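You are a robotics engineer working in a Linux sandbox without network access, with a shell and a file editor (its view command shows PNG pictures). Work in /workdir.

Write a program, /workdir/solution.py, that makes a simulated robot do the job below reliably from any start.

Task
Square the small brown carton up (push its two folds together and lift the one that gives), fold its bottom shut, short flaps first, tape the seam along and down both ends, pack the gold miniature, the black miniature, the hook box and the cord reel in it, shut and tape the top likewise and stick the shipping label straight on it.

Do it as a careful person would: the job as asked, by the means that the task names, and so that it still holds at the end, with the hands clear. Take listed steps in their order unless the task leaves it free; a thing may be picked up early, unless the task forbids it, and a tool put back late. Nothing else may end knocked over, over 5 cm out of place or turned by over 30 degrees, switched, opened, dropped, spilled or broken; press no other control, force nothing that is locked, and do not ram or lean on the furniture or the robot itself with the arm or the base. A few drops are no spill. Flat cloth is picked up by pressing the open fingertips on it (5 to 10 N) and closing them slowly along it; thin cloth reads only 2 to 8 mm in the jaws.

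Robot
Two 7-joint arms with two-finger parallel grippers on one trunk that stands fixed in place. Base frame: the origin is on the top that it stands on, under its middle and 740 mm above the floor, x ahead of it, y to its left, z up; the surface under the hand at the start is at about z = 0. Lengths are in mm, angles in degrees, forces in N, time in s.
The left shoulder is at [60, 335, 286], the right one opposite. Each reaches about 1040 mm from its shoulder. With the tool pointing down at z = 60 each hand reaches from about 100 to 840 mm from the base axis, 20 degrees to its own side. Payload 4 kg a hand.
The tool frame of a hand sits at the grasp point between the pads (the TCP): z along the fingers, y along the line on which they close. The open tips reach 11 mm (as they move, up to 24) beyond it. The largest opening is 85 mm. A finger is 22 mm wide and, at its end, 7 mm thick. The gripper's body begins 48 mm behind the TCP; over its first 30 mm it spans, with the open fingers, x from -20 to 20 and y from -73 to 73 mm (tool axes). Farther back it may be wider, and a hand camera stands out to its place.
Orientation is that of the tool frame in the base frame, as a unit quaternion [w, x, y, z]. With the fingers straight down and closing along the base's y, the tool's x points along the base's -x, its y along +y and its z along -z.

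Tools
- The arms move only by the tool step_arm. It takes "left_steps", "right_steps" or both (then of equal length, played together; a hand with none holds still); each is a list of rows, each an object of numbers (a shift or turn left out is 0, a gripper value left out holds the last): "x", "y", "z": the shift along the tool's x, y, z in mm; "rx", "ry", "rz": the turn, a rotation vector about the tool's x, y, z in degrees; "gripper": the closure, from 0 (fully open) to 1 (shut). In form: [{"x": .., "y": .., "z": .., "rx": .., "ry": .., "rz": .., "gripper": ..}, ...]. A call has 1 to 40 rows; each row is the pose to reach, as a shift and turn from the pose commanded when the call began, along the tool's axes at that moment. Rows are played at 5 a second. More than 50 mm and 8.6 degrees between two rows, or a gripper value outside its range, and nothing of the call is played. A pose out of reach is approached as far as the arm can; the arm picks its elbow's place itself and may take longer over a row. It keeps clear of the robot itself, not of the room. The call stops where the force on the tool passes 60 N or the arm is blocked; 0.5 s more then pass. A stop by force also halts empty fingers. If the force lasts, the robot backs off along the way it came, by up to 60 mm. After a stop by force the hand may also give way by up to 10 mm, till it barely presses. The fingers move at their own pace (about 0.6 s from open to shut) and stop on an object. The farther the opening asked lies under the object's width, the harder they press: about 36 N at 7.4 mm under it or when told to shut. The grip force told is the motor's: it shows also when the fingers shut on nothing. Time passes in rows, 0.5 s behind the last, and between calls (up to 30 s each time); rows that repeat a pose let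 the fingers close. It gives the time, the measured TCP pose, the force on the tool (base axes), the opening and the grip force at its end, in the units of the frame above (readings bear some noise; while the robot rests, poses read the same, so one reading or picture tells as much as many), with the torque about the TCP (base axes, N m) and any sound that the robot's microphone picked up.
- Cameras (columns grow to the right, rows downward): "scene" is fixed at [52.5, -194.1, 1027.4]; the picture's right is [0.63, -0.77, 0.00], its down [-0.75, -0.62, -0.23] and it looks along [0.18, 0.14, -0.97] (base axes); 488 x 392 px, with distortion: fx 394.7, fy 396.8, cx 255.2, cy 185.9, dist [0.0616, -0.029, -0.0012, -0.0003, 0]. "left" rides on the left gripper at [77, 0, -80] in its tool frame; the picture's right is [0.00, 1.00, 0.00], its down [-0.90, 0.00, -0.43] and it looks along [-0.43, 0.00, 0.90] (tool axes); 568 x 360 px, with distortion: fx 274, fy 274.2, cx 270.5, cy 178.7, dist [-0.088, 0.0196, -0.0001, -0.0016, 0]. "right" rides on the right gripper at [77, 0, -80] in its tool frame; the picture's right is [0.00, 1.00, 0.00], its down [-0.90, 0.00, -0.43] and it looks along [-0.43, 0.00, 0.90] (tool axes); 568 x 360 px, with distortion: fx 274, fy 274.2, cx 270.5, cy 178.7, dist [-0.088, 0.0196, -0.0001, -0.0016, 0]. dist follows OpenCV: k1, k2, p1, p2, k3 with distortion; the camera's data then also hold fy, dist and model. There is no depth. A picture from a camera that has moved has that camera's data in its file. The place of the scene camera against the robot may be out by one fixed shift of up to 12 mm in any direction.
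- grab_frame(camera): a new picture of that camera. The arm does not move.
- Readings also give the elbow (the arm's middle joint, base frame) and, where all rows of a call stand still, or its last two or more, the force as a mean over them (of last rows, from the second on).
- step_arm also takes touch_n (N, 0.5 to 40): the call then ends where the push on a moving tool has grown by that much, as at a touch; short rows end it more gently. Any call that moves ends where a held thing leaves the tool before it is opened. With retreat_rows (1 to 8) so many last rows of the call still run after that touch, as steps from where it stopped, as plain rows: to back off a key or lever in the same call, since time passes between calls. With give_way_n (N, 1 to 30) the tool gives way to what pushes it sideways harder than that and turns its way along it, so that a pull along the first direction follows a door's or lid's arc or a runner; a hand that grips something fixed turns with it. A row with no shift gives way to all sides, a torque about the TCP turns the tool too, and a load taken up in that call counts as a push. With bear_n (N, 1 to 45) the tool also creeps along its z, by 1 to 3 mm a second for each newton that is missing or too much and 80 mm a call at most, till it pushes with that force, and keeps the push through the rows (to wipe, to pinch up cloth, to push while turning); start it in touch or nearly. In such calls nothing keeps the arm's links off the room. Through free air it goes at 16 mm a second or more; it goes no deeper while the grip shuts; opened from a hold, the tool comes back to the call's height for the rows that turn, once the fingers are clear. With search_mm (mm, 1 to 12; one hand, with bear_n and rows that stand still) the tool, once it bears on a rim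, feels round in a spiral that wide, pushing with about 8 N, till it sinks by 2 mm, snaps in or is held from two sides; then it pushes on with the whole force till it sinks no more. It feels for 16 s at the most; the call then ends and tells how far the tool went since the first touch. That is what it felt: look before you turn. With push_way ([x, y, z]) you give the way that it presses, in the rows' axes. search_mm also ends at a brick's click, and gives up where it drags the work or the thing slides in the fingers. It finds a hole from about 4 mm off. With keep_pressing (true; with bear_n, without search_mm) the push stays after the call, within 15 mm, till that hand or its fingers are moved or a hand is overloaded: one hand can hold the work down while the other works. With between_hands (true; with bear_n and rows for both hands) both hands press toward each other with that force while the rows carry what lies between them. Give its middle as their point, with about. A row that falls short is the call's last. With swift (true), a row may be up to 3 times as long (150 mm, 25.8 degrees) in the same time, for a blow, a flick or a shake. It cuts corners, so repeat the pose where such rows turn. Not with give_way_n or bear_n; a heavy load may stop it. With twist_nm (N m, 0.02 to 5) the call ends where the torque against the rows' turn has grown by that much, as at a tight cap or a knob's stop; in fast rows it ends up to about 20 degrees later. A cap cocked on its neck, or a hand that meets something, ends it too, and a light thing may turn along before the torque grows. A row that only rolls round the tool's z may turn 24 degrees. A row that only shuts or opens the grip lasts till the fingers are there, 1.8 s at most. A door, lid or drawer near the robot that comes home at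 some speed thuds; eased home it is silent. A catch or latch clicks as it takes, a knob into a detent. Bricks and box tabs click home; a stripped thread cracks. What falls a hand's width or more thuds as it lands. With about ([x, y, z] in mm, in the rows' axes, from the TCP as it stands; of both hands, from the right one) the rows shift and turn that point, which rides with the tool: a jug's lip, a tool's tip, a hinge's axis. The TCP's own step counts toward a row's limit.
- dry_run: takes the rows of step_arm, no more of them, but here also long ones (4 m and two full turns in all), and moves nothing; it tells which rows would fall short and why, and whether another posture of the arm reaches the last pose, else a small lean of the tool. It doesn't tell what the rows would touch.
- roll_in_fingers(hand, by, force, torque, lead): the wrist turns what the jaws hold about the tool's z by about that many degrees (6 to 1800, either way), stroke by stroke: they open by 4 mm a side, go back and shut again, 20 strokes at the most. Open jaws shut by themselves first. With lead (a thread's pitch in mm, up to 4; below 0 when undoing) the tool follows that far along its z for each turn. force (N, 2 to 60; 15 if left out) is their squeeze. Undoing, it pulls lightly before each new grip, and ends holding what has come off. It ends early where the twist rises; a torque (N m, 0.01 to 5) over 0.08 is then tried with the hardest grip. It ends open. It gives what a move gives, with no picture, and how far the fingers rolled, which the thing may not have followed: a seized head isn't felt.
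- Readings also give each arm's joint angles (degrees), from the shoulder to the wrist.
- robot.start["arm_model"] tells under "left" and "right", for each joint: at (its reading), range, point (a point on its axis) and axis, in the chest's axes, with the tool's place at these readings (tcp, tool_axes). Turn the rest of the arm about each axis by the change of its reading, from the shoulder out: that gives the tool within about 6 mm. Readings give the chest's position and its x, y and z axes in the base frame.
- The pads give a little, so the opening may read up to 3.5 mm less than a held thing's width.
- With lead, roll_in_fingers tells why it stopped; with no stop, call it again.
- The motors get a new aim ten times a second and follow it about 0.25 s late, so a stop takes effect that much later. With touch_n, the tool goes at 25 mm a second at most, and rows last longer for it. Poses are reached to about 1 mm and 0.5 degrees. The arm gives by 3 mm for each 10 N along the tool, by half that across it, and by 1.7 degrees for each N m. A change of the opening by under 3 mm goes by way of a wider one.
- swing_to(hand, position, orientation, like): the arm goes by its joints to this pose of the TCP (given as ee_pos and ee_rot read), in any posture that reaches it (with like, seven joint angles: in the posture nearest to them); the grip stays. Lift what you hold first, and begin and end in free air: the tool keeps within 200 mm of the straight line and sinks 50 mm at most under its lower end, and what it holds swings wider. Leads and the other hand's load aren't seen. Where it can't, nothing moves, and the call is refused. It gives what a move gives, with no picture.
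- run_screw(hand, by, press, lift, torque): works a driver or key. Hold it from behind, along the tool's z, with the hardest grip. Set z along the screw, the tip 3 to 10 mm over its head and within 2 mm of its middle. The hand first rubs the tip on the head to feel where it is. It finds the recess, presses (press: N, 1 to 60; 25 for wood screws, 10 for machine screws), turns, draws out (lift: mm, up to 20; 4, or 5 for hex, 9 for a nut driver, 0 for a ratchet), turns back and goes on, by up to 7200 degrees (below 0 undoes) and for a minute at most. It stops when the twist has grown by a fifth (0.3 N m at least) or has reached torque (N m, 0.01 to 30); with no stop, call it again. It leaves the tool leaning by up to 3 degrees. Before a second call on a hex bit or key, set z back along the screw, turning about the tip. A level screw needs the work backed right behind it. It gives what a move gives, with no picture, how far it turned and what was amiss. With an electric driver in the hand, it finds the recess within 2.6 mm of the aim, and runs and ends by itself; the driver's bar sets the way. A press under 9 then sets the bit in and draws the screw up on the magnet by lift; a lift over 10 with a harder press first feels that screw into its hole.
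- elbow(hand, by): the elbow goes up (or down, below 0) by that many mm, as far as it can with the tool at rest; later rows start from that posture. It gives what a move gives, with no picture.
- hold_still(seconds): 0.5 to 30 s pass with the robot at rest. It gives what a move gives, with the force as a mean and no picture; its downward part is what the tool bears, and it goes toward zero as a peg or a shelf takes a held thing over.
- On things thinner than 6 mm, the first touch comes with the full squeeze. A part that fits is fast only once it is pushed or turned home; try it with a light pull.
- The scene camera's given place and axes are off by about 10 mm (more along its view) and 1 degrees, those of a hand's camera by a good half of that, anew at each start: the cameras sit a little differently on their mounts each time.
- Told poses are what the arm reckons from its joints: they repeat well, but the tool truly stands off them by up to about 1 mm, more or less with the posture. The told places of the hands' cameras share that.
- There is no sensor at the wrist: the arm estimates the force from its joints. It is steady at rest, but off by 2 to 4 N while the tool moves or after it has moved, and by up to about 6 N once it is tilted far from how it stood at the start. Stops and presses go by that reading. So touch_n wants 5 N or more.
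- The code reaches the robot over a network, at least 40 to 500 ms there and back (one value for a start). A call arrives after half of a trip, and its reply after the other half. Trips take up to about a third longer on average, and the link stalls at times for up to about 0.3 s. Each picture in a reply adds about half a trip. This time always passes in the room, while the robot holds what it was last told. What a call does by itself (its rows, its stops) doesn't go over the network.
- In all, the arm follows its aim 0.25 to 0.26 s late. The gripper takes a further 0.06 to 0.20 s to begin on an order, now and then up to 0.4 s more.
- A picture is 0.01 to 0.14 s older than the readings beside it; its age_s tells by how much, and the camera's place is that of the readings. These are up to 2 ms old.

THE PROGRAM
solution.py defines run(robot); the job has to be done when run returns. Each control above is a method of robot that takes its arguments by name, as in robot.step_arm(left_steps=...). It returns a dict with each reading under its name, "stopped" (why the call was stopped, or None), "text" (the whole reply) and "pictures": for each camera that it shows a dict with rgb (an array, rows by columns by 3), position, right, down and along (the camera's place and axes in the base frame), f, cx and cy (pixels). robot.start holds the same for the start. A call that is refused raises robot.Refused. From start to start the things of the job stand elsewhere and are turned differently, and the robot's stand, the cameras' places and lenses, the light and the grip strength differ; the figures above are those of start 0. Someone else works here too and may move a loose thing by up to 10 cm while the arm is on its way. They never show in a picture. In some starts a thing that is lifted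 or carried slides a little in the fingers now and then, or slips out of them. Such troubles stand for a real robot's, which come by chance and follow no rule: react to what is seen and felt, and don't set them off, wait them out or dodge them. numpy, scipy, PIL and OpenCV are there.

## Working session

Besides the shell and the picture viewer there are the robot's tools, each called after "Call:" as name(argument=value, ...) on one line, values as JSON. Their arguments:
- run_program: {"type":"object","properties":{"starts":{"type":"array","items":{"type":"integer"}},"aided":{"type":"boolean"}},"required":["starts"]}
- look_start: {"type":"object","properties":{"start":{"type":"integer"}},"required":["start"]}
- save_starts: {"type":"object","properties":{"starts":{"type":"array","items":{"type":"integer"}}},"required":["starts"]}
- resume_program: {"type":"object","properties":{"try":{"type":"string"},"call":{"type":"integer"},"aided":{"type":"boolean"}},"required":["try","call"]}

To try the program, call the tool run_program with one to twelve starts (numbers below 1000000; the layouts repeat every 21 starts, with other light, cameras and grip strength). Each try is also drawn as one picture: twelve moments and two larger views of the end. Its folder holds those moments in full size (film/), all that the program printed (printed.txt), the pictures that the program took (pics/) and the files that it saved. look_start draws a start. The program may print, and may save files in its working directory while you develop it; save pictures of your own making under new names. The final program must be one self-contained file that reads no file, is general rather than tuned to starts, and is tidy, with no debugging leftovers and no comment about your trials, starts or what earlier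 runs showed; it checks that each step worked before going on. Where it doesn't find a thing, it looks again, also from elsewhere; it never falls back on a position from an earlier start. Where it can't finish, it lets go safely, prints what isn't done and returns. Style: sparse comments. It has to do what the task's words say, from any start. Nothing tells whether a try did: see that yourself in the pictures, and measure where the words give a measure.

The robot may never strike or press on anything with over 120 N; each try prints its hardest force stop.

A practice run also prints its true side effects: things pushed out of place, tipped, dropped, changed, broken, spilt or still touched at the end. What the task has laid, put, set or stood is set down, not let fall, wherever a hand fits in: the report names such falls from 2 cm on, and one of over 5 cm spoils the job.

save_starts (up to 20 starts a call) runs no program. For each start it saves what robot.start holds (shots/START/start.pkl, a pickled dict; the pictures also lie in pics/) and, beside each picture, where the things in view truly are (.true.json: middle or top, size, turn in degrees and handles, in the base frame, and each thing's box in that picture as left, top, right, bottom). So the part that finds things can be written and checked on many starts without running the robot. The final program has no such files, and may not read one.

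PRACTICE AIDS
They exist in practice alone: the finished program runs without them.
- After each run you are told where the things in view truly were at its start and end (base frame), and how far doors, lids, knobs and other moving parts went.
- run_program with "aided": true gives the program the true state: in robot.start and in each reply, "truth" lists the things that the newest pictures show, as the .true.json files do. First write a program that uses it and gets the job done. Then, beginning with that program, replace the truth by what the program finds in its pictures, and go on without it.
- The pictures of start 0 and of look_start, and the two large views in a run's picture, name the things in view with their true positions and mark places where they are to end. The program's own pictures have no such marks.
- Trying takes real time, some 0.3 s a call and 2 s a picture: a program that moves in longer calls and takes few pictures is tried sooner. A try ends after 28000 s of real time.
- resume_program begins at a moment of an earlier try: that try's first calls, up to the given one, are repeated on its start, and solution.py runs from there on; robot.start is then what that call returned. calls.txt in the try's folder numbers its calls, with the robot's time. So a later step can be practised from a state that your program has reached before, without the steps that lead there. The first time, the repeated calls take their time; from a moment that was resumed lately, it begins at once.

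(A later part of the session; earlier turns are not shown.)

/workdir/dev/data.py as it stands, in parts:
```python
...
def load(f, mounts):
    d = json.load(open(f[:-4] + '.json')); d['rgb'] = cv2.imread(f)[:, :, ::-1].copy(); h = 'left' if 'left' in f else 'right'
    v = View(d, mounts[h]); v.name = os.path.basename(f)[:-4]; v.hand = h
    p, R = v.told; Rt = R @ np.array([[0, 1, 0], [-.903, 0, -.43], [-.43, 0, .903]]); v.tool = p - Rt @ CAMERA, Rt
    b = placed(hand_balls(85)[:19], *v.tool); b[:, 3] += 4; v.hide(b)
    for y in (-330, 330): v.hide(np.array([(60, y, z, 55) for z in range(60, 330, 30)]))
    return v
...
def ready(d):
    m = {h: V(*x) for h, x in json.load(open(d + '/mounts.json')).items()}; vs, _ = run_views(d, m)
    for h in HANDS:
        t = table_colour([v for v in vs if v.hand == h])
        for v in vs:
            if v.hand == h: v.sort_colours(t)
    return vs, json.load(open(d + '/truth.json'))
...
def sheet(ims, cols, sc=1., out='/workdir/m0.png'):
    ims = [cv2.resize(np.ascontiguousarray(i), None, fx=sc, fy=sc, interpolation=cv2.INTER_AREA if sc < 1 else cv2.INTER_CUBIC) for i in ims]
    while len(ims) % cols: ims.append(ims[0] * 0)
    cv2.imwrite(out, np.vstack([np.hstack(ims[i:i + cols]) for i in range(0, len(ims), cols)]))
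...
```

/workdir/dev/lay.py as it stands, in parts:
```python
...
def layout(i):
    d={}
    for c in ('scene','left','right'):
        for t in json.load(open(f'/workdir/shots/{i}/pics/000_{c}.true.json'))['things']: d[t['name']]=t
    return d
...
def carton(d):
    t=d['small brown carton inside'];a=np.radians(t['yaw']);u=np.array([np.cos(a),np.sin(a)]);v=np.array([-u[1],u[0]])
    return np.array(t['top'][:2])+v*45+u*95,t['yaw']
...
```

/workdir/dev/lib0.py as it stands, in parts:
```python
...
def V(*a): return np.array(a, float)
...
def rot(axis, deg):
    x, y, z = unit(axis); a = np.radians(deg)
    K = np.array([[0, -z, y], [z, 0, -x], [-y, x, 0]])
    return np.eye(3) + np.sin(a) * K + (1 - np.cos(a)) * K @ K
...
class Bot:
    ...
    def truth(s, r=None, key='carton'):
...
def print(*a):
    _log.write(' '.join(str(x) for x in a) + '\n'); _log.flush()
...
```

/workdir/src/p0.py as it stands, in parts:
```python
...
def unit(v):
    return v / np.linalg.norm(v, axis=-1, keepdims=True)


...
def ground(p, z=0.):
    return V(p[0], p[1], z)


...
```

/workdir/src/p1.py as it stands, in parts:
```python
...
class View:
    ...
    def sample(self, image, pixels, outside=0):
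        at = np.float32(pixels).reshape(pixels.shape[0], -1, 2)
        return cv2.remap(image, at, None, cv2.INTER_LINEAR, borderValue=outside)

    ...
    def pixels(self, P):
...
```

```bash
cd /workdir && cat dev/sim.py; echo -------; cat dev/data.py; echo -------; cat dev/t_find.py; echo ------; cat dev/t_cal.py; echo -----; sed -n '/^def job/,$p' solution.py
```

```text
"""offline kinematic stand-in for the robot: min-norm IK + clearance report."""
import numpy as np, pickle, sys
from scipy.spatial.transform import Rotation as Rot
sys.path.insert(0, '/workdir/dev')
from lay import layout
X, Y, Z = np.eye(3)
def rot(a, d):
    x, y, z = a; t = np.radians(d); K = np.array([[0, -z, y], [z, 0, -x], [-y, x, 0]])
    return np.eye(3) + np.sin(t) * K + (1 - np.cos(t)) * K @ K
def rv(R):
    v = np.array([R[2, 1] - R[1, 2], R[0, 2] - R[2, 0], R[1, 0] - R[0, 1]]) / 2; s = np.linalg.norm(v); c = (np.trace(R) - 1) / 2
    if c < -0.9: return Rot.from_matrix(R).as_rotvec()
    return v * (np.arctan2(s, c) / s if s > 1e-9 else 1)
def rm(v):
    a = np.linalg.norm(v); return rot(v / a, np.degrees(a)) if a > 1e-9 else np.eye(3)
JP = np.array([[60, 330, 157.6], [60, 335.4, 285.9], [60, 341.8, 496.3], [60, 335.4, 706.6], [60, 329, 915], [60, 328.8, 1021], [60, 328.7, 1188.4], [60, 328.7, 1330.5]])
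JA = np.array([-Z, Y, Z, Y, Z, Y, Z])
LO = np.array([-175, -126, -175, 2, -175, -117, -175.]); HI = np.array([175, 126, 175, 145, 175, 117, 175.])
def fk(h, q):
    m = np.array([1, 1 if h == 'left' else -1, 1]); P = JP * m; A = JA * m * m[1]
    R = np.eye(3); p = P[0]; pts = []; axes = []
    for j in range(7):
        pts.append(p); axes.append(R @ A[j]); R = R @ rot(A[j], q[j]); p = p + R @ (P[j + 1] - P[j])
    return p, R @ np.diag([-1., -1, 1]), np.array(pts), np.array(axes)
def track(h, q, pt, Rt, its=3):
    for it in range(its):
        p1, R1, pts, ax = fk(h, q)
        e = np.r_[(pt - p1) / 300, rv(Rt @ R1.T)]
        if np.abs(e).max() < 3e-4: break
        J = np.vstack([np.cross(ax, p1 - pts).T / 300, ax.T])
        dq = J.T @ np.linalg.solve(J @ J.T + 2e-4 * np.eye(6), e)
        q = q + np.degrees(dq * min(1, 0.3 / np.abs(dq).max()))
    return q
def spheres(h, q, w):
    p, R, pts, ax = fk(h, q); r = np.interp(w, [0, 20, 45, 65, 85], [24, 23.7, 21.5, 17.5, 11]); k = 43 + w * 0.12
    S = [(x, s * (w / 2 + 4), z, 5.5, 0) for s in (-1, 1) for x in (-6, 6) for z in (r - 5, r - 18, r - 32)]
    S += [(0, s * (w / 2 + 12), r - 48, 14, 1) for s in (-1, 1)] + [(0, y, -65, 20, 1) for y in (-k, -k / 2, 0, k / 2, k)]
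    S += [(0, 0, -105, 40, 2), (0, 0, -135, 42, 2), (80, 0, -88, 19, 3), (55, 0, -105, 16, 3), (42, 20, -152, 25, 4), (42, -20, -152, 25, 4)]
    S += [(0, 0, z, 42, 5) for z in (-180, -225, -270)] + [(0, 0, -309, 50, 5)]
    S = np.array(S); S[:, :3] = p + S[:, :3] @ R.T
    A = [np.r_[pts[5] + (pts[3] - pts[5]) * t, 44, 6] for t in np.linspace(.15, .85, 6)] + [np.r_[pts[3], 58, 7]]
    A += [np.r_[pts[3] + (pts[1] - pts[3]) * t, 46, 8] for t in np.linspace(.12, .88, 7)]
    A += [np.r_[pts[1][:2], z, 48, 9] for z in (286, 230, 175, 120, 70)]
    return np.vstack([S, A])
PART = 'finger knuckle body camera bump wrist forearm elbow upper column'.split()
def dbox(P, c, R, half):
    d = np.abs((P - c) @ R) - half
    return np.linalg.norm(np.maximum(d, 0), axis=1) + np.minimum(d.max(1), 0)
def dseg(P, a, b):
    t = np.clip((P - a) @ (b - a) / ((b - a) @ (b - a)), 0, 1); return np.linalg.norm(P - a - t[:, None] * (b - a), axis=1)
class Refused(Exception): pass
class Fake:
    Refused = Refused
    def __init__(s, i, verbose=True):
        s.start = pickle.load(open(f'/workdir/shots/{i}/start.pkl', 'rb')); s.L = L = layout(i); L.setdefault('red tape gun', dict(name='red tape gun', centre=[130, -481, 29], size=[307, 125, 58], yaw=5)); s.start['truth'] = list(L.values())
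        s.q = {h: np.array(s.start[h + '_joint angles'], float) for h in ('left', 'right')}; s.w = {'left': 85., 'right': 85.}
        s.cmd = {h: fk(h, s.q[h])[:2] for h in s.q}; s.t = 0; s.verbose = verbose; s.worst = {}; s.tag = ''
        s.obs = {'table': lambda P: P[:, 2], 'rwall': lambda P: P[:, 1] + 700, 'bwall': lambda P: 750 - P[:, 0],
                 'cabinet': lambda P: dbox(P, np.array([750, 500, 900.]), np.eye(3), np.array([160, 400, 300.])),
                 'mast': lambda P: np.minimum(np.minimum(dseg(P, np.zeros(3), 60 * Z) - 52, dbox(P, np.array([20, 0, 100.]), np.eye(3), np.array([60, 45, 12.]))), dseg(P, 100 * Z, np.array([-165, 0, 900.])) - 24)}
        for n, t in L.items():
            if n in ('shipping label', 'label feeder', 'gold miniature', 'black miniature', 'hook box', 'cord reel', 'order board', 'red tape gun'):
                s.obs[n] = lambda P, t=t: dbox(P, np.array(t['centre']), rot(Z, t['yaw']), np.array(t['size']) / 2)
        t = L['carton leaflet']
        def leaf(P, t=t):
            Q = (P - np.r_[t['centre'][:2], 0]) @ rot(Z, t['yaw'])
            d = np.c_[np.abs(Q[:, 0]) - 210, (np.abs(Q[:, 1]) * 265 + Q[:, 2] * 96 - 96 * 265) / 282, Q[:, 2] - 265]
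            return np.linalg.norm(np.maximum(d, 0), axis=1) + np.minimum(d.max(1), 0)
        s.obs['leaflet'] = leaf; s.carton = None; s.load = {}; s.path = []
    def note(s, k, v):
        if v < s.now.get(k, 1e9): s.now[k] = v
    def check(s, hands):
        S = {h: spheres(h, s.q[h], s.w[h]) for h in s.q}
        for h, (pts) in s.load.items():
            p, R = fk(h, s.q[h])[:2]; S[h] = np.vstack([S[h], np.c_[p + pts[:, :3] @ R.T, pts[:, 3], np.zeros(len(pts))]])
        for h in hands:
            A = S[h]; A = A[A[:, 4] < 9]
            for n, f in s.obs.items():
                d = f(A[:, :3]) - A[:, 3]
                if n == 'table': d[A[:, 4] == 0] += 99
                i = d.argmin(); s.note(f'{h[0]}.{PART[int(A[i, 4])]}/{n}', d[i])
            if s.carton is not None:
                B = A[A[:, 4] > 0]; d = dbox(B[:, :3], *s.carton) - B[:, 3]; i = d.argmin(); s.note(f'{h[0]}.{PART[int(B[i, 4])]}/carton', d[i] + 10)
            B = A[A[:, 4] <= 5]; C = S[h][S[h][:, 4] >= 8]
            d = np.linalg.norm(B[:, None, :3] - C[None, :, :3], axis=2) - B[:, 3:4] - C[:, 3]; s.note(f'{h[0]}.self', d.min() - 10)
            m = np.minimum(s.q[h] - LO, HI - s.q[h]); s.note(f'{h[0]}.q{m.argmin() + 1}', m.min() + 17)
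            s.note(f'{h[0]}.short', 21 - np.linalg.norm(fk(h, s.q[h])[0] - s.aim[h]) / 2)
        A, B = S['left'], S['right']; d = np.linalg.norm(A[:, None, :3] - B[None, :, :3], axis=2) - A[:, 3:4] - B[:, 3]
        i, j = np.unravel_index(d.argmin(), d.shape); s.note(f'arms {PART[int(A[i, 4])]}/{PART[int(B[j, 4])]}', d.min() - 5)
    def reply(s, hands=(), what=''):
        r = {'stopped': None, 'text': '', 'time': s.t, 'pictures': {}, 'truth': s.start['truth']}
        for h in s.q:
            p, R, pts, _ = fk(h, s.q[h]); x, y, z, w = Rot.from_matrix(R).as_quat()
            r.update({h + '_ee_pos': p, h + '_ee_rot': [w, x, y, z], h + '_force': [0, 0, 0], h + '_torque': [0, 0, 0], h + '_grip_width': s.w[h], h + '_grip_force': 0, h + '_joint angles': s.q[h].copy(), h + '_elbow': pts[3]})
        if hands:
            bad = {k: v for k, v in s.now.items() if v < 20}
            for k, v in bad.items(): s.worst[s.tag, k] = min(v, s.worst.get((s.tag, k), 99))
            if s.verbose: print(f'{s.t:6.1f} {s.tag} {what}', *[f"{h[0]}{np.round(s.q[h]).astype(int).tolist()}".replace(' ', '') for h in hands], *[f'{k}={v:.0f}' for k, v in bad.items()])
        return r
    def step_arm(s, left_steps=None, right_steps=None, **kw):
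        rows = {h: x for h, x in (('left', left_steps), ('right', right_steps)) if x}; s.now = {}; base = dict(s.cmd); s.aim = {}
        n = len(next(iter(rows.values()))); assert n <= 40
        for i in range(n):
            for h in rows:
                r = rows[h][i]; p0, R0 = base[h]
                p = p0 + R0 @ [r.get(k, 0) for k in 'xyz']; R = R0 @ rm(np.radians([r.get(k, 0) for k in ('rx', 'ry', 'rz')]))
                a = np.degrees(rv(s.cmd[h][1].T @ R))
                assert np.linalg.norm(p - s.cmd[h][0]) <= 50 and (np.linalg.norm(a) <= 8.6 or (np.hypot(*a[:2]) < .01 and abs(a[2]) <= 24)), 'row too long'
                s.q[h] = track(h, s.q[h], p, R, 5); s.cmd[h] = p, R; s.aim[h] = p
                if 'gripper' in r: s.w[h] = 85 * (1 - r['gripper'])
            s.check(list(rows)); s.t += 0.2
        s.t += 0.7
        return s.reply(list(rows))
    def swing_to(s, hand, position, orientation, like=None):
        w, x, y, z = orientation; R = Rot.from_quat([x, y, z, w]).as_matrix(); p = np.array(position); s.now = {}
        q1 = track(hand, np.array(like if like is not None else s.q[hand], float), p, R, 40); q0 = s.q[hand]; s.aim = {}
        for k in np.linspace(0, 1, 15):
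            s.q[hand] = q0 + (q1 - q0) * k; s.aim[hand] = p if k == 1 else fk(hand, s.q[hand])[0]; s.check([hand])
        s.cmd[hand] = p, R; s.t += 1 + np.abs(q1 - q0).max() / 20
        return s.reply([hand], 'swing')
    def grab_frame(s, camera): return {'pictures': {}, 'truth': s.start['truth'], 'time': s.t}
    def hold_still(s, seconds): s.t += seconds; return s.reply()
if __name__ == '__main__':
    import os; src = open(sys.argv[1]).read(); os.chdir('/tmp')
    for i in map(int, sys.argv[2:]):
        g = {'SIM': True}; exec(src, g); f = Fake(i, len(sys.argv) == 3); g['run'](f)
        if not f.verbose: print(i, f'{f.t:.0f}s', *[f'{t}:{k}={v:.0f}' for (t, k), v in f.worst.items() if v < 12])
-------
import sys, json, glob, os, time, numpy as np, cv2
np.set_printoptions(precision=1, suppress=True, linewidth=170)
exec(''.join(open(f'/workdir/src/{p}.py').read() for p in ('p0', 'p1')))
def load(f, mounts):
    d = json.load(open(f[:-4] + '.json')); d['rgb'] = cv2.imread(f)[:, :, ::-1].copy(); h = 'left' if 'left' in f else 'right'
    v = View(d, mounts[h]); v.name = os.path.basename(f)[:-4]; v.hand = h
    p, R = v.told; Rt = R @ np.array([[0, 1, 0], [-.903, 0, -.43], [-.43, 0, .903]]); v.tool = p - Rt @ CAMERA, Rt
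    b = placed(hand_balls(85)[:19], *v.tool); b[:, 3] += 4; v.hide(b)
    for y in (-330, 330): v.hide(np.array([(60, y, z, 55) for z in range(60, 330, 30)]))
    return v
def run_views(d, mounts=None):
    mounts = mounts or {h: np.zeros(6) for h in HANDS}
    return [load(f, mounts) for f in sorted(glob.glob(d + '/pics/*t.png'))], mounts
from lay import carton
def ready(d):
    m = {h: V(*x) for h, x in json.load(open(d + '/mounts.json')).items()}; vs, _ = run_views(d, m)
    for h in HANDS:
        t = table_colour([v for v in vs if v.hand == h])
        for v in vs:
            if v.hand == h: v.sort_colours(t)
    return vs, json.load(open(d + '/truth.json'))
def paint(v):
    out = np.zeros_like(v.rgb)
    for n, col in dict(table=(0, 110, 0), card=(60, 110, 170), yellow=(0, 255, 255), dark=(90, 90, 90), blue=(255, 60, 0), white=(255, 255, 255), red=(0, 0, 255)).items(): out[v.maps[n] > .5] = col
    return out
def sheet(ims, cols, sc=1., out='/workdir/m0.png'):
    ims = [cv2.resize(np.ascontiguousarray(i), None, fx=sc, fy=sc, interpolation=cv2.INTER_AREA if sc < 1 else cv2.INTER_CUBIC) for i in ims]
    while len(ims) % cols: ims.append(ims[0] * 0)
    cv2.imwrite(out, np.vstack([np.hstack(ims[i:i + cols]) for i in range(0, len(ims), cols)]))
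def draw(v, P, im=None, col=(255, 0, 255)):
    im = np.ascontiguousarray(v.rgb[..., ::-1]) if im is None else im
    for u in v.pixels(np.asarray(P, float)).reshape(-1, 2): cv2.circle(im, tuple(np.int32(np.clip(u, -999, 999) * 16).tolist()), 12, col, -1, cv2.LINE_AA, 4)
    return im
-------
exec(open('/workdir/dev/data.py').read())
ims=[]
for d in sorted(glob.glob('/workdir/runs/044*')):
    vs,T=ready(d); L=[v for v in vs if v.hand=='left'][2:]; R=[v for v in vs if v.hand=='right'][2:]; out=[d[-7:]]
    def rep(n,c0,y0,sc,c,y,q,tc,ty,per=180):
        e=rot(Z,-ty)@(c-ground(tc)); out.append(f'{n}[{np.linalg.norm(c0-c):.0f},{sc:.2f}] {e[0]:.1f},{e[1]:.1f},{wrap(y-ty,per):.1f} q{q:.2f}')
    t=time.time()
    c0,y0,sc=search(R+L,'card',(410,291),9,V(140,-180,0),170,range(0,180,4),6,'table'); rep('flat',c0,y0,sc,*fit(R+L,[(oblong(410,291),0,9,'card','table')],c0,y0),*carton(T))
    c0,y0,sc=search(R,'white',(114,91),75,V(330,-330,0),130,range(-40,41,5),3,'table'); rep('label',c0,y0,sc,*fit(R,[(oblong(114,91),75,75,'white',None)],c0,y0),T['shipping label']['centre'],T['shipping label']['yaw']+90)
    for n,col,sz in (('gold miniature','yellow',(105,24,80)),('black miniature','dark',(105,24,80)),('hook box','yellow',(70,45,26)),('cord reel','blue',(46,46,37))):
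        c0,y0,sc=search(L,col,sz,11+sz[2],V(260,200,0),260,range(0,180,6) if n!='cord reel' else [0])
        rep(n[:4],c0,y0,sc,*fit(L,[(oblong(*sz[:2]),11,11+sz[2],col,None) if n!='cord reel' else (circle(26),48,48,col,None)],c0,y0),T[n]['centre'],T[n]['yaw'])
    print(*out,f'{time.time()-t:.1f}s',sep=' | ')
    ims+=[paint(L[3]),paint(R[2])]
sheet(ims,4,.65)
------
exec(open('/workdir/dev/data.py').read())
for d in sorted(glob.glob('/workdir/runs/044*')):
    vs, m = run_views(d); t = time.time(); n = calibrate(vs, list(m.values()))
    print(d[-7:], n, f'{time.time()-t:.1f}s', *[f'{np.round(m[h][:3]*10)/10} {m[h][3:]}' for h in HANDS])
    json.dump({h: m[h].tolist() for h in HANDS}, open(d + '/mounts.json', 'w'))
    for sub in ([0,2,4,5,6,7], [1,3,8,9,10,11]):
        vs, m = run_views(d); n = calibrate([vs[i] for i in sub], [m[vs[sub[0]].hand]]); print('    ', n, m[vs[sub[0]].hand])
ims=[(v.rgb*(1-.5*v.hidden[...,None])).astype(np.uint8)[...,::-1] for v in vs[6:8]+vs[10:]]
cv2.imwrite('/workdir/m0.png',np.vstack([np.hstack(ims[:2]),np.hstack(ims[2:])]))
-----
def job(robot, b):
    T = {}
    def snap(h): T.update({t['name']: t for t in b.snap(h)['truth']})
    def see(h, cam, at, up):
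        b.swing(h, *lookat(V(*cam), V(*at), V(*up))); snap(h)
    b.move(left=(V(380, 200, 350), DOWN), right=(V(350, -280, 350), DOWN), hold=1); snap('left'); snap('right')
    see('left', (330, 100, 420), (330, 170, 0), (-0.3, -1, 0))
    see('left', (330, 200, 430), (330, 120, 0), (0.3, -1, 0))
    see('left', (400, 150, 400), (220, 170, 0), (1, 0, 0))
    see('left', (260, 190, 400), (260, 170, 0), (1, 0, 0))
    b.swing('left', *PARK['left'])
    see('right', (300, -100, 420), (300, -220, 0), (-0.3, 1, 0))
    see('right', (280, -300, 430), (300, -230, 0), (0.3, 1, 0))
    see('right', (330, -130, 430), (180, -170, 0), (1, 0, 0))
    see('right', (330, -470, 380), (230, -470, 0), (1, 0, 0))
    if not SIM: json.dump(T, open('truth.json', 'w'))
```

```bash
cd /workdir && ls runs; ls runs/044_start0 runs/044_start0/pics; python3 -c "
import json
for t in json.load(open('runs/044_start0/truth.json')): print(t)
"; ls dev/k*.py; cat dev/k0.py dev/k1.py; ls runs/042*; nproc; free -g
```

```text
002_start8
003_start8
004_start8
005_start8
006_start8
007_start8
008_start8
009_start8
010_start8
011_start8
012_start8
013_start8
014_start8
015_start8
016_start8
017_start8
018_start8
019_start8
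020_start8
021_start8
022_start8
023_start8
024_start8
025_start8
026_start8
027_start8
028_start8
029_start8
030_start8
031_start8
032_start8
033_start8
034_start8
035_start8
036_start8
037_start8
038_start8
039_start8
040_start8
041_start8
042_start8
043_start8
044_start0
044_start10
044_start14
044_start3
044_start5
044_start7
runs/044_start0:
calls.txt
film
film.png
log.txt
mounts.json
pics
printed.txt
solution.py
truth.json

runs/044_start0/pics:
000_left.json
000_left.png
000_right.json
000_right.png
000_scene.json
000_scene.png
002_left.json
002_left.png
003_right.json
003_right.png
006_left.json
006_left.png
008_left.json
008_left.png
012_left.json
012_left.png
015_left.json
015_left.png
023_right.json
023_right.png
027_right.json
027_right.png
032_right.json
032_right.png
036_right.json
036_right.png
gold miniature
small brown carton inside
black miniature
hook box
cord reel
shipping label
label feeder
small brown carton back top flap
carton leaflet
small brown carton front top flap
small brown carton left top flap
order board
small brown carton back wall
blue team shirt
red tape gun
small brown carton left wall
small brown carton
small brown carton left bottom flap
small brown carton back bottom flap
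small brown carton front bottom flap
small brown carton right top flap
dev/k0.py
dev/k1.py
import os; os.chdir('/tmp')
exec(open('/workdir/dev/lib0.py').read().replace("def print(*a):","def print_(*a):"))
exec(open('/workdir/dev/k0.py').read())
def follow(h, q, poses, step=20, ang=5, W=None):
    q = np.array(q, float); out = []
    for p, R in [t[:2] for t in poses]:
        p0, R0 = fk(h, q)[:2]; r = rvec(R0.T @ R)
        n = max(1, int(np.linalg.norm(p - p0) / step), int(np.linalg.norm(r) / ang))
        for i in range(1, n + 1):
            pt, Rt = p0 + (p - p0) * i / n, R0 @ rmat(r * i / n)
            for it in range(4):
                p1, R1, pts, ax = fk(h, q)
                e = np.r_[(pt - p1) / 300, np.radians(rvec(Rt @ R1.T))]
                J = np.vstack([np.cross(ax, p1 - pts).T / 300, ax.T])
                if W is not None: J = J * W
                dq = J.T @ np.linalg.solve(J @ J.T + 1e-5 * np.eye(6), e)
                q += np.degrees(dq * (1 if W is None else W))
        out.append(q.copy())
    return out
calls.txt
film
film.png
log.txt
pics
printed.txt
solution.py
2
               total        used        free      shared  buff/cache   available
Mem:               3           0           3           0           0           3
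Swap:              0           0           0
```

View /workdir/start0/pics/000_scene.png

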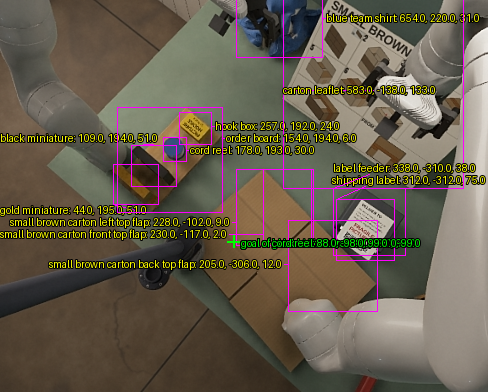

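```bash
cd /workdir && sed -n '/^def job/,$p' runs/042_start8/solution.py; sed -n '/^def job/,$p' runs/043_start8/solution.py; cat runs/042_start8/log.txt | cut -c1-170 | tail -30; cat dev/lay.py; python3 -c "
import json
for k,t in json.load(open('runs/044_start0/truth.json')).items(): print({a:b for a,b in t.items() if a not in ('box',)})
"
```

```text
def job(robot, b):
    setq(b, [70,2,-16,127,84,33,-49], [-33,26,0,100,-11,72,-36])
    c = V(244, -99, 0); tube(b, c + 50 * Z, X, Z, (98, 114, 50))
    E = V(282, -346, 75); p = 50; Q = rot(Y, p)
    def at(dx, dz, w, dy=0): return pinch(E + V(dx, dy, dz) + 11 * Q[:, 0] + w / 2 * Q[:, 2], 0, p, -42) + (1 - w / 85,)
    b.move(left=[at(0, 100, 30, 70), at(-14, 25, 30, 10), at(-12, -2, 30)], v=25, hold=1); lab(b.snap('right'))
    b.move(left=at(0, 0, 30), v=4, hold=1); lab(b.snap('right'))
    b.move(left=[at(2, 7, 30), at(7, 16, 30)], v=3, hold=1); lab(b.snap('right'))
    b.move(left=[at(7, 16, w) for w in (24, 18, 12, 6, 0)], hold=3); lab(b.snap('right'))
    for dx, dz in ((14, 30), (25, 55), (35, 85), (40, 115), (40, 150)):
        b.move(left=at(dx, dz, 0), v=5, hold=2); lab(b.snap('right'))
def job(robot, b):
    c = V(244, -99, 0)
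    b.swing('left', *lookat(c + V(0, 260, 260), c + V(0, 110, 80), Y - Z)); b.snap('left')
 711.9 move l p [ 277.1 -330.4   88.9] d [ 0.  -0.5  1. ] F [-1.8 -1.6  4.4] w 30.3 q [  74   52  -10  104  136   39 -100]  
   L [([339.0, -346.0, 75.0], -90.0, 0, [91.0, 114.0, 0.0])]
 713.6 move l p [ 289.5 -330.8   91.2] d [ 0.4 -0.9  1.3] F [-5.1 -2.6  2.9] w 30.3 q [  73   52  -10  104  137   39 -100]  
   L [([339.0, -346.0, 76.0], -90.0, 0, [91.0, 114.0, 0.0])]
 716.0 move l p [ 296.7 -330.1  106.8] d [ 0.6 -0.2  0.9] F [-1.9 -1.6  3. ] w 30.3 q [ 72  50 -10 104 137  37 -99]  
   L [([342.0, -346.0, 85.0], -90.0, 0, [91.0, 114.0, 0.0])]
 718.2 move l p [ 292.5 -330.6  104.7] d [ 7.9 -0.7  8.5] F [2.9 0.1 9. ] w 0.7 q [ 73  50 -10 104 136  39 -99]  
   L [([345.0, -346.0, 89.0], -90.0, 0, [91.0, 114.0, 0.0])]
 720.1 move l p [ 293.7 -330.9  110.9] d [ 2.1 -1.   0.7] F [-0.6 -2.5  1.1] w 0.4 q [ 73  49 -10 104 136  36 -98]  
   L [([346.0, -346.0, 92.0], -90.0, 8, [91.0, 114.0, 0.0])]
 722.5 move l p [ 302.9 -330.4  136.9] d [ 0.3 -0.5  1.7] F [-2.1 -1.1  0.4] w 0.4 q [ 72  46  -9 103 134  33 -95]  
   L [([351.0, -345.0, 105.0], -90.0, 32, [91.0, 114.0, 0.0])]
 725.0 move l p [ 312.4 -330.6  166.5] d [-0.2 -0.7  1.3] F [-2.4 -0.9  2.2] w 0.4 q [ 73  42  -6 102 130  28 -92]  
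   L [([349.0, -346.0, 120.0], -90.0, 54, [91.0, 114.0, 0.0])]
 727.4 move l p [ 317.4 -330.   196.5] d [-0.2 -0.1  1.3] F [-3.6 -1.6  1.4] w 0.4 q [ 74  39  -4 101 125  24 -87]  
   L [([350.0, -345.0, 148.0], -90.0, 59, [91.0, 114.0, 0.0])]
 729.9 move l p [ 316.9 -330.1  232. ] d [-0.7 -0.2  1.8] F [-3.5 -1.9  1.6] w 0.4 q [ 76  35   0 100 115  19 -78]  
   L [([350.0, -345.0, 183.0], -90.0, 59, [91.0, 114.0, 0.0])]
import json, numpy as np, cv2
def layout(i):
    d={}
    for c in ('scene','left','right'):
        for t in json.load(open(f'/workdir/shots/{i}/pics/000_{c}.true.json'))['things']: d[t['name']]=t
    return d
def rect(c,sz,yaw):
    a=np.radians(yaw);u=np.array([np.cos(a),np.sin(a)]);v=np.array([-u[1],u[0]])
    return np.array([np.array(c[:2])+u*sz[0]/2*i+v*sz[1]/2*j for i,j in((1,1),(1,-1),(-1,-1),(-1,1))])
def carton(d):
    t=d['small brown carton inside'];a=np.radians(t['yaw']);u=np.array([np.cos(a),np.sin(a)]);v=np.array([-u[1],u[0]])
    return np.array(t['top'][:2])+v*45+u*95,t['yaw']
if __name__=='__main__':
    ims=[]
    for i in range(20):
        d=layout(i); im=np.full((300,460,3),255,np.uint8)
        P=lambda p:np.round(np.c_[(420-np.atleast_2d(p)[:,1])*.42,(620-np.atleast_2d(p)[:,0])*.42]).astype(np.int32)
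        for g in range(-600,700,100):
            cv2.polylines(im,[P([[g,-700],[g,500]]),P([[-100,g],[700,g]])],False,(235,235,235) if g else (200,200,200))
        for n in ('order board','carton leaflet','label feeder','gold miniature','black miniature','red tape gun'):
            if n in d: cv2.polylines(im,[P(rect(d[n]['centre'],d[n]['size'],d[n]['yaw']))],True,(0,0,0))
        c,y=carton(d); cv2.polylines(im,[P(rect(c,(410,291),y))],True,(0,100,200),2)
        for p in ((0,0),(60,330),(60,-330)): cv2.circle(im,tuple(P(p)[0].tolist()),21,(200,0,0),1)
        cv2.putText(im,str(i),(5,20),0,.7,(0,0,255),2); ims.append(im)
    cv2.imwrite('/workdir/a.png',np.vstack([np.hstack(ims[r*4:r*4+4]) for r in range(5)]))
{'name': 'gold miniature', 'centre': [44.0, 195.0, 51.0], 'size': [105.0, 24.0, 80.0], 'yaw': 89.0, 'tilt': 0, 'foot_top_z': [11.0, 91.0]}
{'name': 'small brown carton inside', 'top': [88.0, -98.0, 99.0], 'size': [208.0, 178.0], 'yaw': -98.0}
{'name': 'black miniature', 'centre': [109.0, 194.0, 51.0], 'size': [105.0, 24.0, 80.0], 'yaw': 89.0, 'tilt': 0, 'foot_top_z': [11.0, 91.0]}
{'name': 'hook box', 'centre': [257.0, 192.0, 24.0], 'size': [70.0, 45.0, 26.0], 'yaw': 89.0, 'tilt': 0, 'foot_top_z': [11.0, 37.0]}
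{'name': 'cord reel', 'centre': [178.0, 193.0, 30.0], 'size': [52.0, 52.0, 37.0], 'yaw': 89.0, 'tilt': 0, 'foot_top_z': [11.0, 48.0]}
{'name': 'shipping label', 'centre': [312.0, -312.0, 75.0], 'size': [91.0, 114.0, 0.0], 'yaw': -86.0, 'tilt': 0, 'foot_top_z': [75.0, 76.0]}
{'name': 'label feeder', 'centre': [338.0, -310.0, 38.0], 'size': [120.0, 118.0, 75.0], 'yaw': -86.0, 'tilt': 0, 'foot_top_z': [0.0, 75.0]}
{'name': 'small brown carton back top flap', 'centre': [205.0, -306.0, 12.0], 'handles': [[245.0, -311.0, 12.0]], 'moves': 'turns', 'axis': [0.13, 0.99, 0.0], 'pivot': [157.0, -299.0, 12.0], 'now': 0.0, 'shut_open': [90.0, 0.0]}
{'name': 'carton leaflet', 'centre': [583.0, -138.0, 133.0], 'size': [420.0, 193.0, 265.0], 'yaw': -88.0, 'tilt': 0, 'foot_top_z': [0.0, 265.0]}
{'name': 'small brown carton front top flap', 'centre': [230.0, -117.0, 2.0], 'handles': [[270.0, -123.0, 2.0]], 'moves': 'turns', 'axis': [-0.13, -0.99, 0.0], 'pivot': [183.0, -111.0, 2.0], 'now': 0.0, 'shut_open': [90.0, 0.0]}
{'name': 'small brown carton left top flap', 'centre': [228.0, -102.0, 9.0], 'handles': [[268.0, -107.0, 9.0]], 'moves': 'turns', 'axis': [0.13, 0.99, -0.03], 'pivot': [181.0, -95.0, 9.0], 'now': 0.0, 'shut_open': [90.0, 0.0]}
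{'name': 'order board', 'centre': [154.0, 194.0, 6.0], 'size': [130.0, 270.0, 11.0], 'yaw': 89.0, 'tilt': 0, 'foot_top_z': [0.0, 11.0]}
{'name': 'small brown carton back wall', 'centre': [107.0, -292.0, 12.0], 'moves': 'turns', 'axis': [-0.99, 0.13, 0.0], 'pivot': [93.0, -402.0, 10.0], 'now': 178.0, 'shut_open': [90.0, 0.0]}
{'name': 'blue team shirt', 'centre': [654.0, 220.0, 31.0], 'corners': [[561.0, 172.0, 1.0], [752.0, 144.0, 18.0], [742.0, 242.0, 74.0], [583.0, 325.0, 2.0]], 'top_z': 101.0, 'own_corners': [[686.0, 232.0, 9.0], [660.0, 238.0, 1.0], [596.0, 307.0, 1.0], [681.0, 121.0, 2.0]], 'lies_open': 0.21, 'neck': [610.0, 204.0, 2.0]}
{'name': 'red tape gun', 'centre': [138.0, -496.0, 29.0], 'size': [307.0, 125.0, 58.0], 'yaw': 6.0, 'tilt': 0, 'foot_top_z': [0.0, 58.0], 'handles': [[47.0, -523.0, 29.0]]}
{'name': 'small brown carton left wall', 'centre': [134.0, -89.0, 9.0], 'moves': 'turns', 'axis': [-0.99, 0.13, 0.0], 'pivot': [122.0, -183.0, 11.0], 'now': 2.0, 'shut_open': [90.0, 0.0]}
{'name': 'small brown carton', 'centre': [132.0, -104.0, 2.0], 'size': [220.0, 101.0, 4.0], 'yaw': -98.0, 'tilt': 0, 'foot_top_z': [0.0, 4.0]}
{'name': 'small brown carton left bottom flap', 'centre': [40.0, -77.0, 9.0], 'handles': [[-3.0, -102.0, 10.0]], 'moves': 'turns', 'axis': [-0.13, -0.99, 0.03], 'pivot': [88.0, -83.0, 9.0], 'now': 0.0, 'shut_open': [90.0, 0.0]}
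{'name': 'small brown carton back bottom flap', 'centre': [9.0, -279.0, 12.0], 'handles': [[-35.0, -309.0, 12.0]], 'moves': 'turns', 'axis': [-0.13, -0.99, 0.0], 'pivot': [57.0, -286.0, 12.0], 'now': 0.0, 'shut_open': [90.0, 0.0]}
{'name': 'small brown carton front bottom flap', 'centre': [34.0, -91.0, 2.0], 'handles': [[0.0, -51.0, 2.0]], 'moves': 'turns', 'axis': [0.13, 0.99, 0.0], 'pivot': [82.0, -98.0, 2.0], 'now': 0.0, 'shut_open': [90.0, 0.0]}
{'name': 'small brown carton right top flap', 'centre': [199.0, -320.0, 5.0], 'handles': [[239.0, -325.0, 5.0]], 'moves': 'turns', 'axis': [-0.13, -0.99, 0.03], 'pivot': [152.0, -314.0, 5.0], 'now': -0.0, 'shut_open': [90.0, 0.0]}
```

```bash
cd /workdir/dev && cat > t_lay.py <<'E'
import sys; sys.path.insert(0,'/workdir/dev')
from lay import *
for i in range(20):
    L=layout(i); s=f'{i:2d} '
    c,y=carton(L); s+=f'C({c[0]:.0f},{c[1]:.0f},{y:.0f}) '
    for n,k in (('label feeder','F'),('carton leaflet','Lf'),('red tape gun','G'),('order board','B'),('gold miniature','g'),('black miniature','b'),('hook box','h'),('cord reel','r')):
        if n in L: t=L[n]; s+=f"{k}({t['centre'][0]:.0f},{t['centre'][1]:.0f},{t['yaw']:.0f}) "
    print(s, [ (n[:10],t['centre'][:2]) for n,t in L.items() if not any(k in n for k in ('carton','label','tape','board','mini','hook','reel'))])
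E
python3 t_lay.py; cat log.sh lastpic.sh mont.py
```

```text
 0 C(119,-198,-98) F(338,-310,-86) Lf(583,-138,-88) B(154,194,89) g(44,195,89) b(109,194,89) h(257,192,89) r(178,193,89)  [('blue team ', [654.0, 220.0])]
 1 C(149,-158,-99) F(349,-320,-99) Lf(578,-120,-85) B(391,228,-71) g(495,265,-71) b(433,243,-71) h(294,194,-71) r(368,220,-71)  []
 2 C(136,-187,-100) F(349,-307,-92) Lf(559,-202,-97) B(299,165,-95) g(409,155,-95) b(344,161,-95) h(197,175,-95) r(275,168,-95)  [('blue team ', [654.0, 221.0])]
 3 C(116,-171,-121) F(349,-328,-88) Lf(575,-177,-82) B(232,212,-180) g(233,102,-180) b(232,167,-180) h(231,315,-180) r(232,236,-180)  [('blue team ', [654.0, 221.0])]
 4 C(152,-194,-93) F(365,-308,-91) Lf(583,-163,-87) B(304,183,-14) g(329,290,-14) b(314,227,-14) h(279,83,-14) r(298,160,-14)  [('blue team ', [654.0, 221.0])]
 5 C(115,-166,-90) F(365,-346,-90) Lf(540,-166,-90) B(251,212,-150) g(305,116,-150) b(273,173,-150) h(200,302,-150) r(239,233,-150)  [('blue team ', [654.0, 221.0])]
 6 C(129,-231,-101) F(342,-360,-102) Lf(538,-243,-94) B(246,205,-93) g(355,199,-93) b(290,203,-93) h(143,211,-93) r(222,207,-93)  [('blue team ', [654.0, 170.0])]
 7 C(152,-210,-101) F(364,-344,-92) Lf(564,-176,-87) B(266,164,-75) g(373,191,-75) b(310,175,-75) h(167,138,-75) r(243,158,-75)  [('blue team ', [654.0, 221.0])]
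 8 C(115,-166,-90) F(365,-346,-90) Lf(540,-166,-90) B(253,216,89) g(143,219,89) b(208,217,89) h(356,213,89) r(277,215,89)  [('blue team ', [654.0, 221.0])]
 9 C(115,-166,-90) F(365,-346,-90) Lf(540,-166,-90) B(371,190,-63) g(469,240,-63) b(411,210,-63) h(279,143,-63) r(350,179,-63)  []
10 C(116,-224,-94) F(347,-363,-83) Lf(568,-243,-90) G(200,-533,1) g(278,171,-77) b(215,157,-77) h(71,124,-77) r(148,142,-77)  [('blue team ', [654.0, 170.0])]
11 C(146,-126,-96) F(355,-323,-84) Lf(536,-96,-90) B(320,195,172) g(305,86,172) b(314,151,172) h(334,297,172) r(323,219,172)  [('blue team ', [654.0, 221.0])]
12 C(115,-166,-90) F(365,-346,-90) Lf(540,-166,-90) B(335,215,51) g(250,284,51) b(300,243,51) h(415,150,51) r(354,200,51)  [('blue team ', [654.0, 220.0])]
13 C(115,-166,-90) F(365,-346,-90) Lf(540,-166,-90) B(301,172,94) g(191,164,94) b(256,169,94) h(404,179,94) r(325,174,94)  [('blue team ', [654.0, 220.0])]
14 C(135,-141,-104) F(346,-267,-93) Lf(570,-52,-90) B(219,187,-95) g(329,177,-95) b(264,183,-95) h(117,196,-95) r(195,189,-95)  [('blue team ', [654.0, 270.0])]
15 C(121,-190,-107) F(355,-326,-88) Lf(563,-140,-99) B(253,208,152) g(202,111,152) b(232,168,152) h(301,300,152) r(264,229,152)  [('blue team ', [654.0, 221.0])]
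16 C(115,-166,-90) F(365,-346,-90) Lf(540,-166,-90) B(370,206,-15) g(398,312,-15) b(381,250,-15) h(343,107,-15) r(364,183,-15)  []
17 C(119,-190,-104) F(350,-315,-84) Lf(558,-111,-93) B(267,223,-83) g(376,236,-83) b(312,228,-83) h(165,211,-83) r(243,220,-83)  [('blue team ', [654.0, 221.0])]
18 C(115,-166,-90) F(365,-346,-90) Lf(540,-166,-90) B(260,161,93) g(150,155,93) b(215,159,93) h(363,166,93) r(284,162,93)  [('blue team ', [654.0, 221.0])]
19 C(121,-214,-98) F(365,-346,-90) Lf(579,-137,-83) B(264,162,-110) g(368,125,-110) b(306,147,-110) h(167,196,-110) r(241,170,-110)  []
#!/bin/bash
d=$(ls -d /workdir/runs/* | tail -1); echo $d; ls $d/pics/ | grep png | tr '\n' ' '; echo; cat $d/log.txt | sed 's/  */ /g; s/\[ /[/g; s/ \]/]/g; s/(left hand)//; s/(right hand)//; s/the force on the tool changed.*/TOUCH/' | cut -c1-${1:-220}
#!/bin/bash
# usage: lastpic.sh cols scale pattern count [flip]
d=$(ls -d /workdir/runs/* | tail -1); python3 /workdir/dev/mont.py /workdir/m0.png $1 $2 $5 $(ls $d/pics/*$3*.png | tail -$4)
import sys, cv2, numpy as np, glob, os
# usage: mont.py out cols scale [flip] files...
out, cols, sc = sys.argv[1], int(sys.argv[2]), float(sys.argv[3])
fs = sys.argv[4:]; flip = fs[0] == 'flip'
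if flip: fs = fs[1:]
ims = []
for f in fs:
    im = cv2.imread(f)
    if flip and 'scene' not in f: im = im[::-1, ::-1]
    im = cv2.resize(im, None, fx=sc, fy=sc, interpolation=cv2.INTER_CUBIC if sc > 1 else cv2.INTER_AREA)
    cv2.putText(im, os.path.basename(f)[:-4], (4, 16), 0, 0.5, (0, 255, 255), 1)
    ims.append(im)
H = max(i.shape[0] for i in ims); W = max(i.shape[1] for i in ims)
rows = -(-len(ims) // cols)
M = np.zeros((H * rows, W * cols, 3), np.uint8)
for k, im in enumerate(ims):
    r, c = divmod(k, cols); M[r * H:r * H + im.shape[0], c * W:c * W + im.shape[1]] = im
cv2.imwrite(out, M)
```

```bash
cd /workdir && python3 dev/mont.py m0.png 2 1.0 runs/044_start0/pics/0{23,27,32,36}_right.png runs/044_start0/pics/0{06,12}_left.png; ls runs/039*/pics runs/040*/pics runs/041*/pics runs/042*/pics runs/043*/pics runs/026*/pics runs/033*/pics| grep -v json | tr '\n' ' '
```

```text
runs/026_start8/pics: 115_scene.png 121_scene.png 122_right.png  runs/033_start8/pics: 155_left.png  runs/039_start8/pics: 273_left.png 312_left.png 314_right.png  runs/040_start8/pics: 315_right.png 319_right.png 321_right.png 323_right.png 326_scene.png  runs/041_start8/pics: 274_left.png 325_left.png 327_right.png  runs/042_start8/pics: 333_right.png 335_right.png 337_right.png 339_right.png 341_right.png 343_right.png 345_right.png 347_right.png 349_right.png  runs/043_start8/pics: 334_left.png 
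```

View /workdir/m0.png

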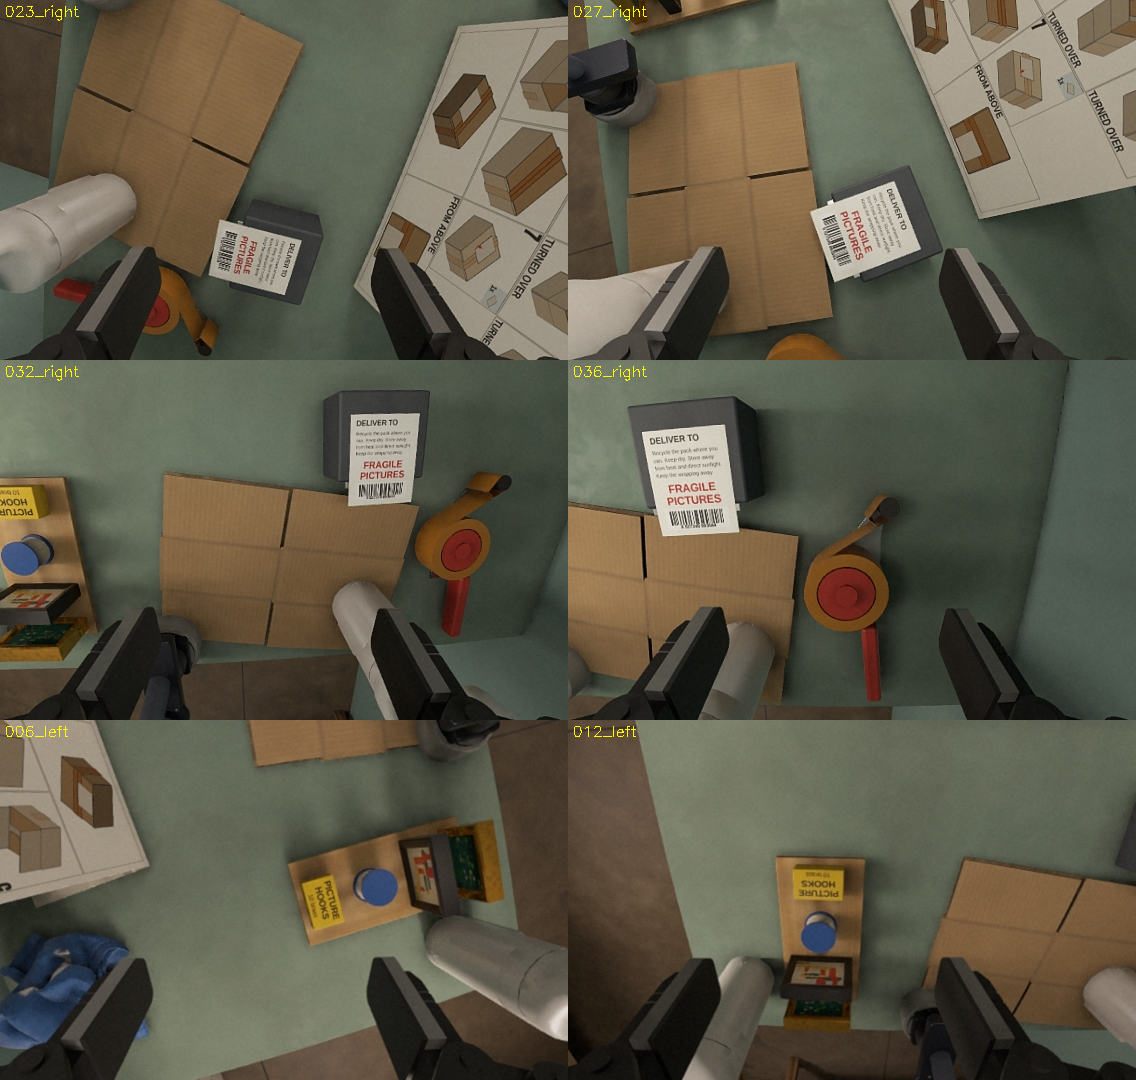

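```bash
cd /workdir/dev && cat > t_leaf.py <<'E'
exec(open('/workdir/dev/data.py').read())
vs,T=ready('/workdir/runs/044_start0')
t=T['carton leaflet']; R=rot(Z,t['yaw']); c=ground(t['centre'])
u=np.arange(-220,220,.4); s=np.arange(290,-10,-.4)
foot=c+R@V(0,-96,0); up=unit(R@V(0,96,265))
P=foot+u[None,:,None]*R[:,0]+s[:,None,None]*up
v=[v for v in vs if v.name=='023_right'][0]
im=v.sample(v.rgb,v.pixels(P))[...,::-1]
ims=[cv2.imread(f) for f in ('/workdir/runs/039_start8/pics/273_left.png','/workdir/runs/039_start8/pics/312_left.png','/workdir/runs/039_start8/pics/314_right.png','/workdir/runs/043_start8/pics/334_left.png')]
cv2.imwrite('/workdir/m1.png',im); sheet(ims,2)
E
python3 t_leaf.py
```

```text
(no output)
```

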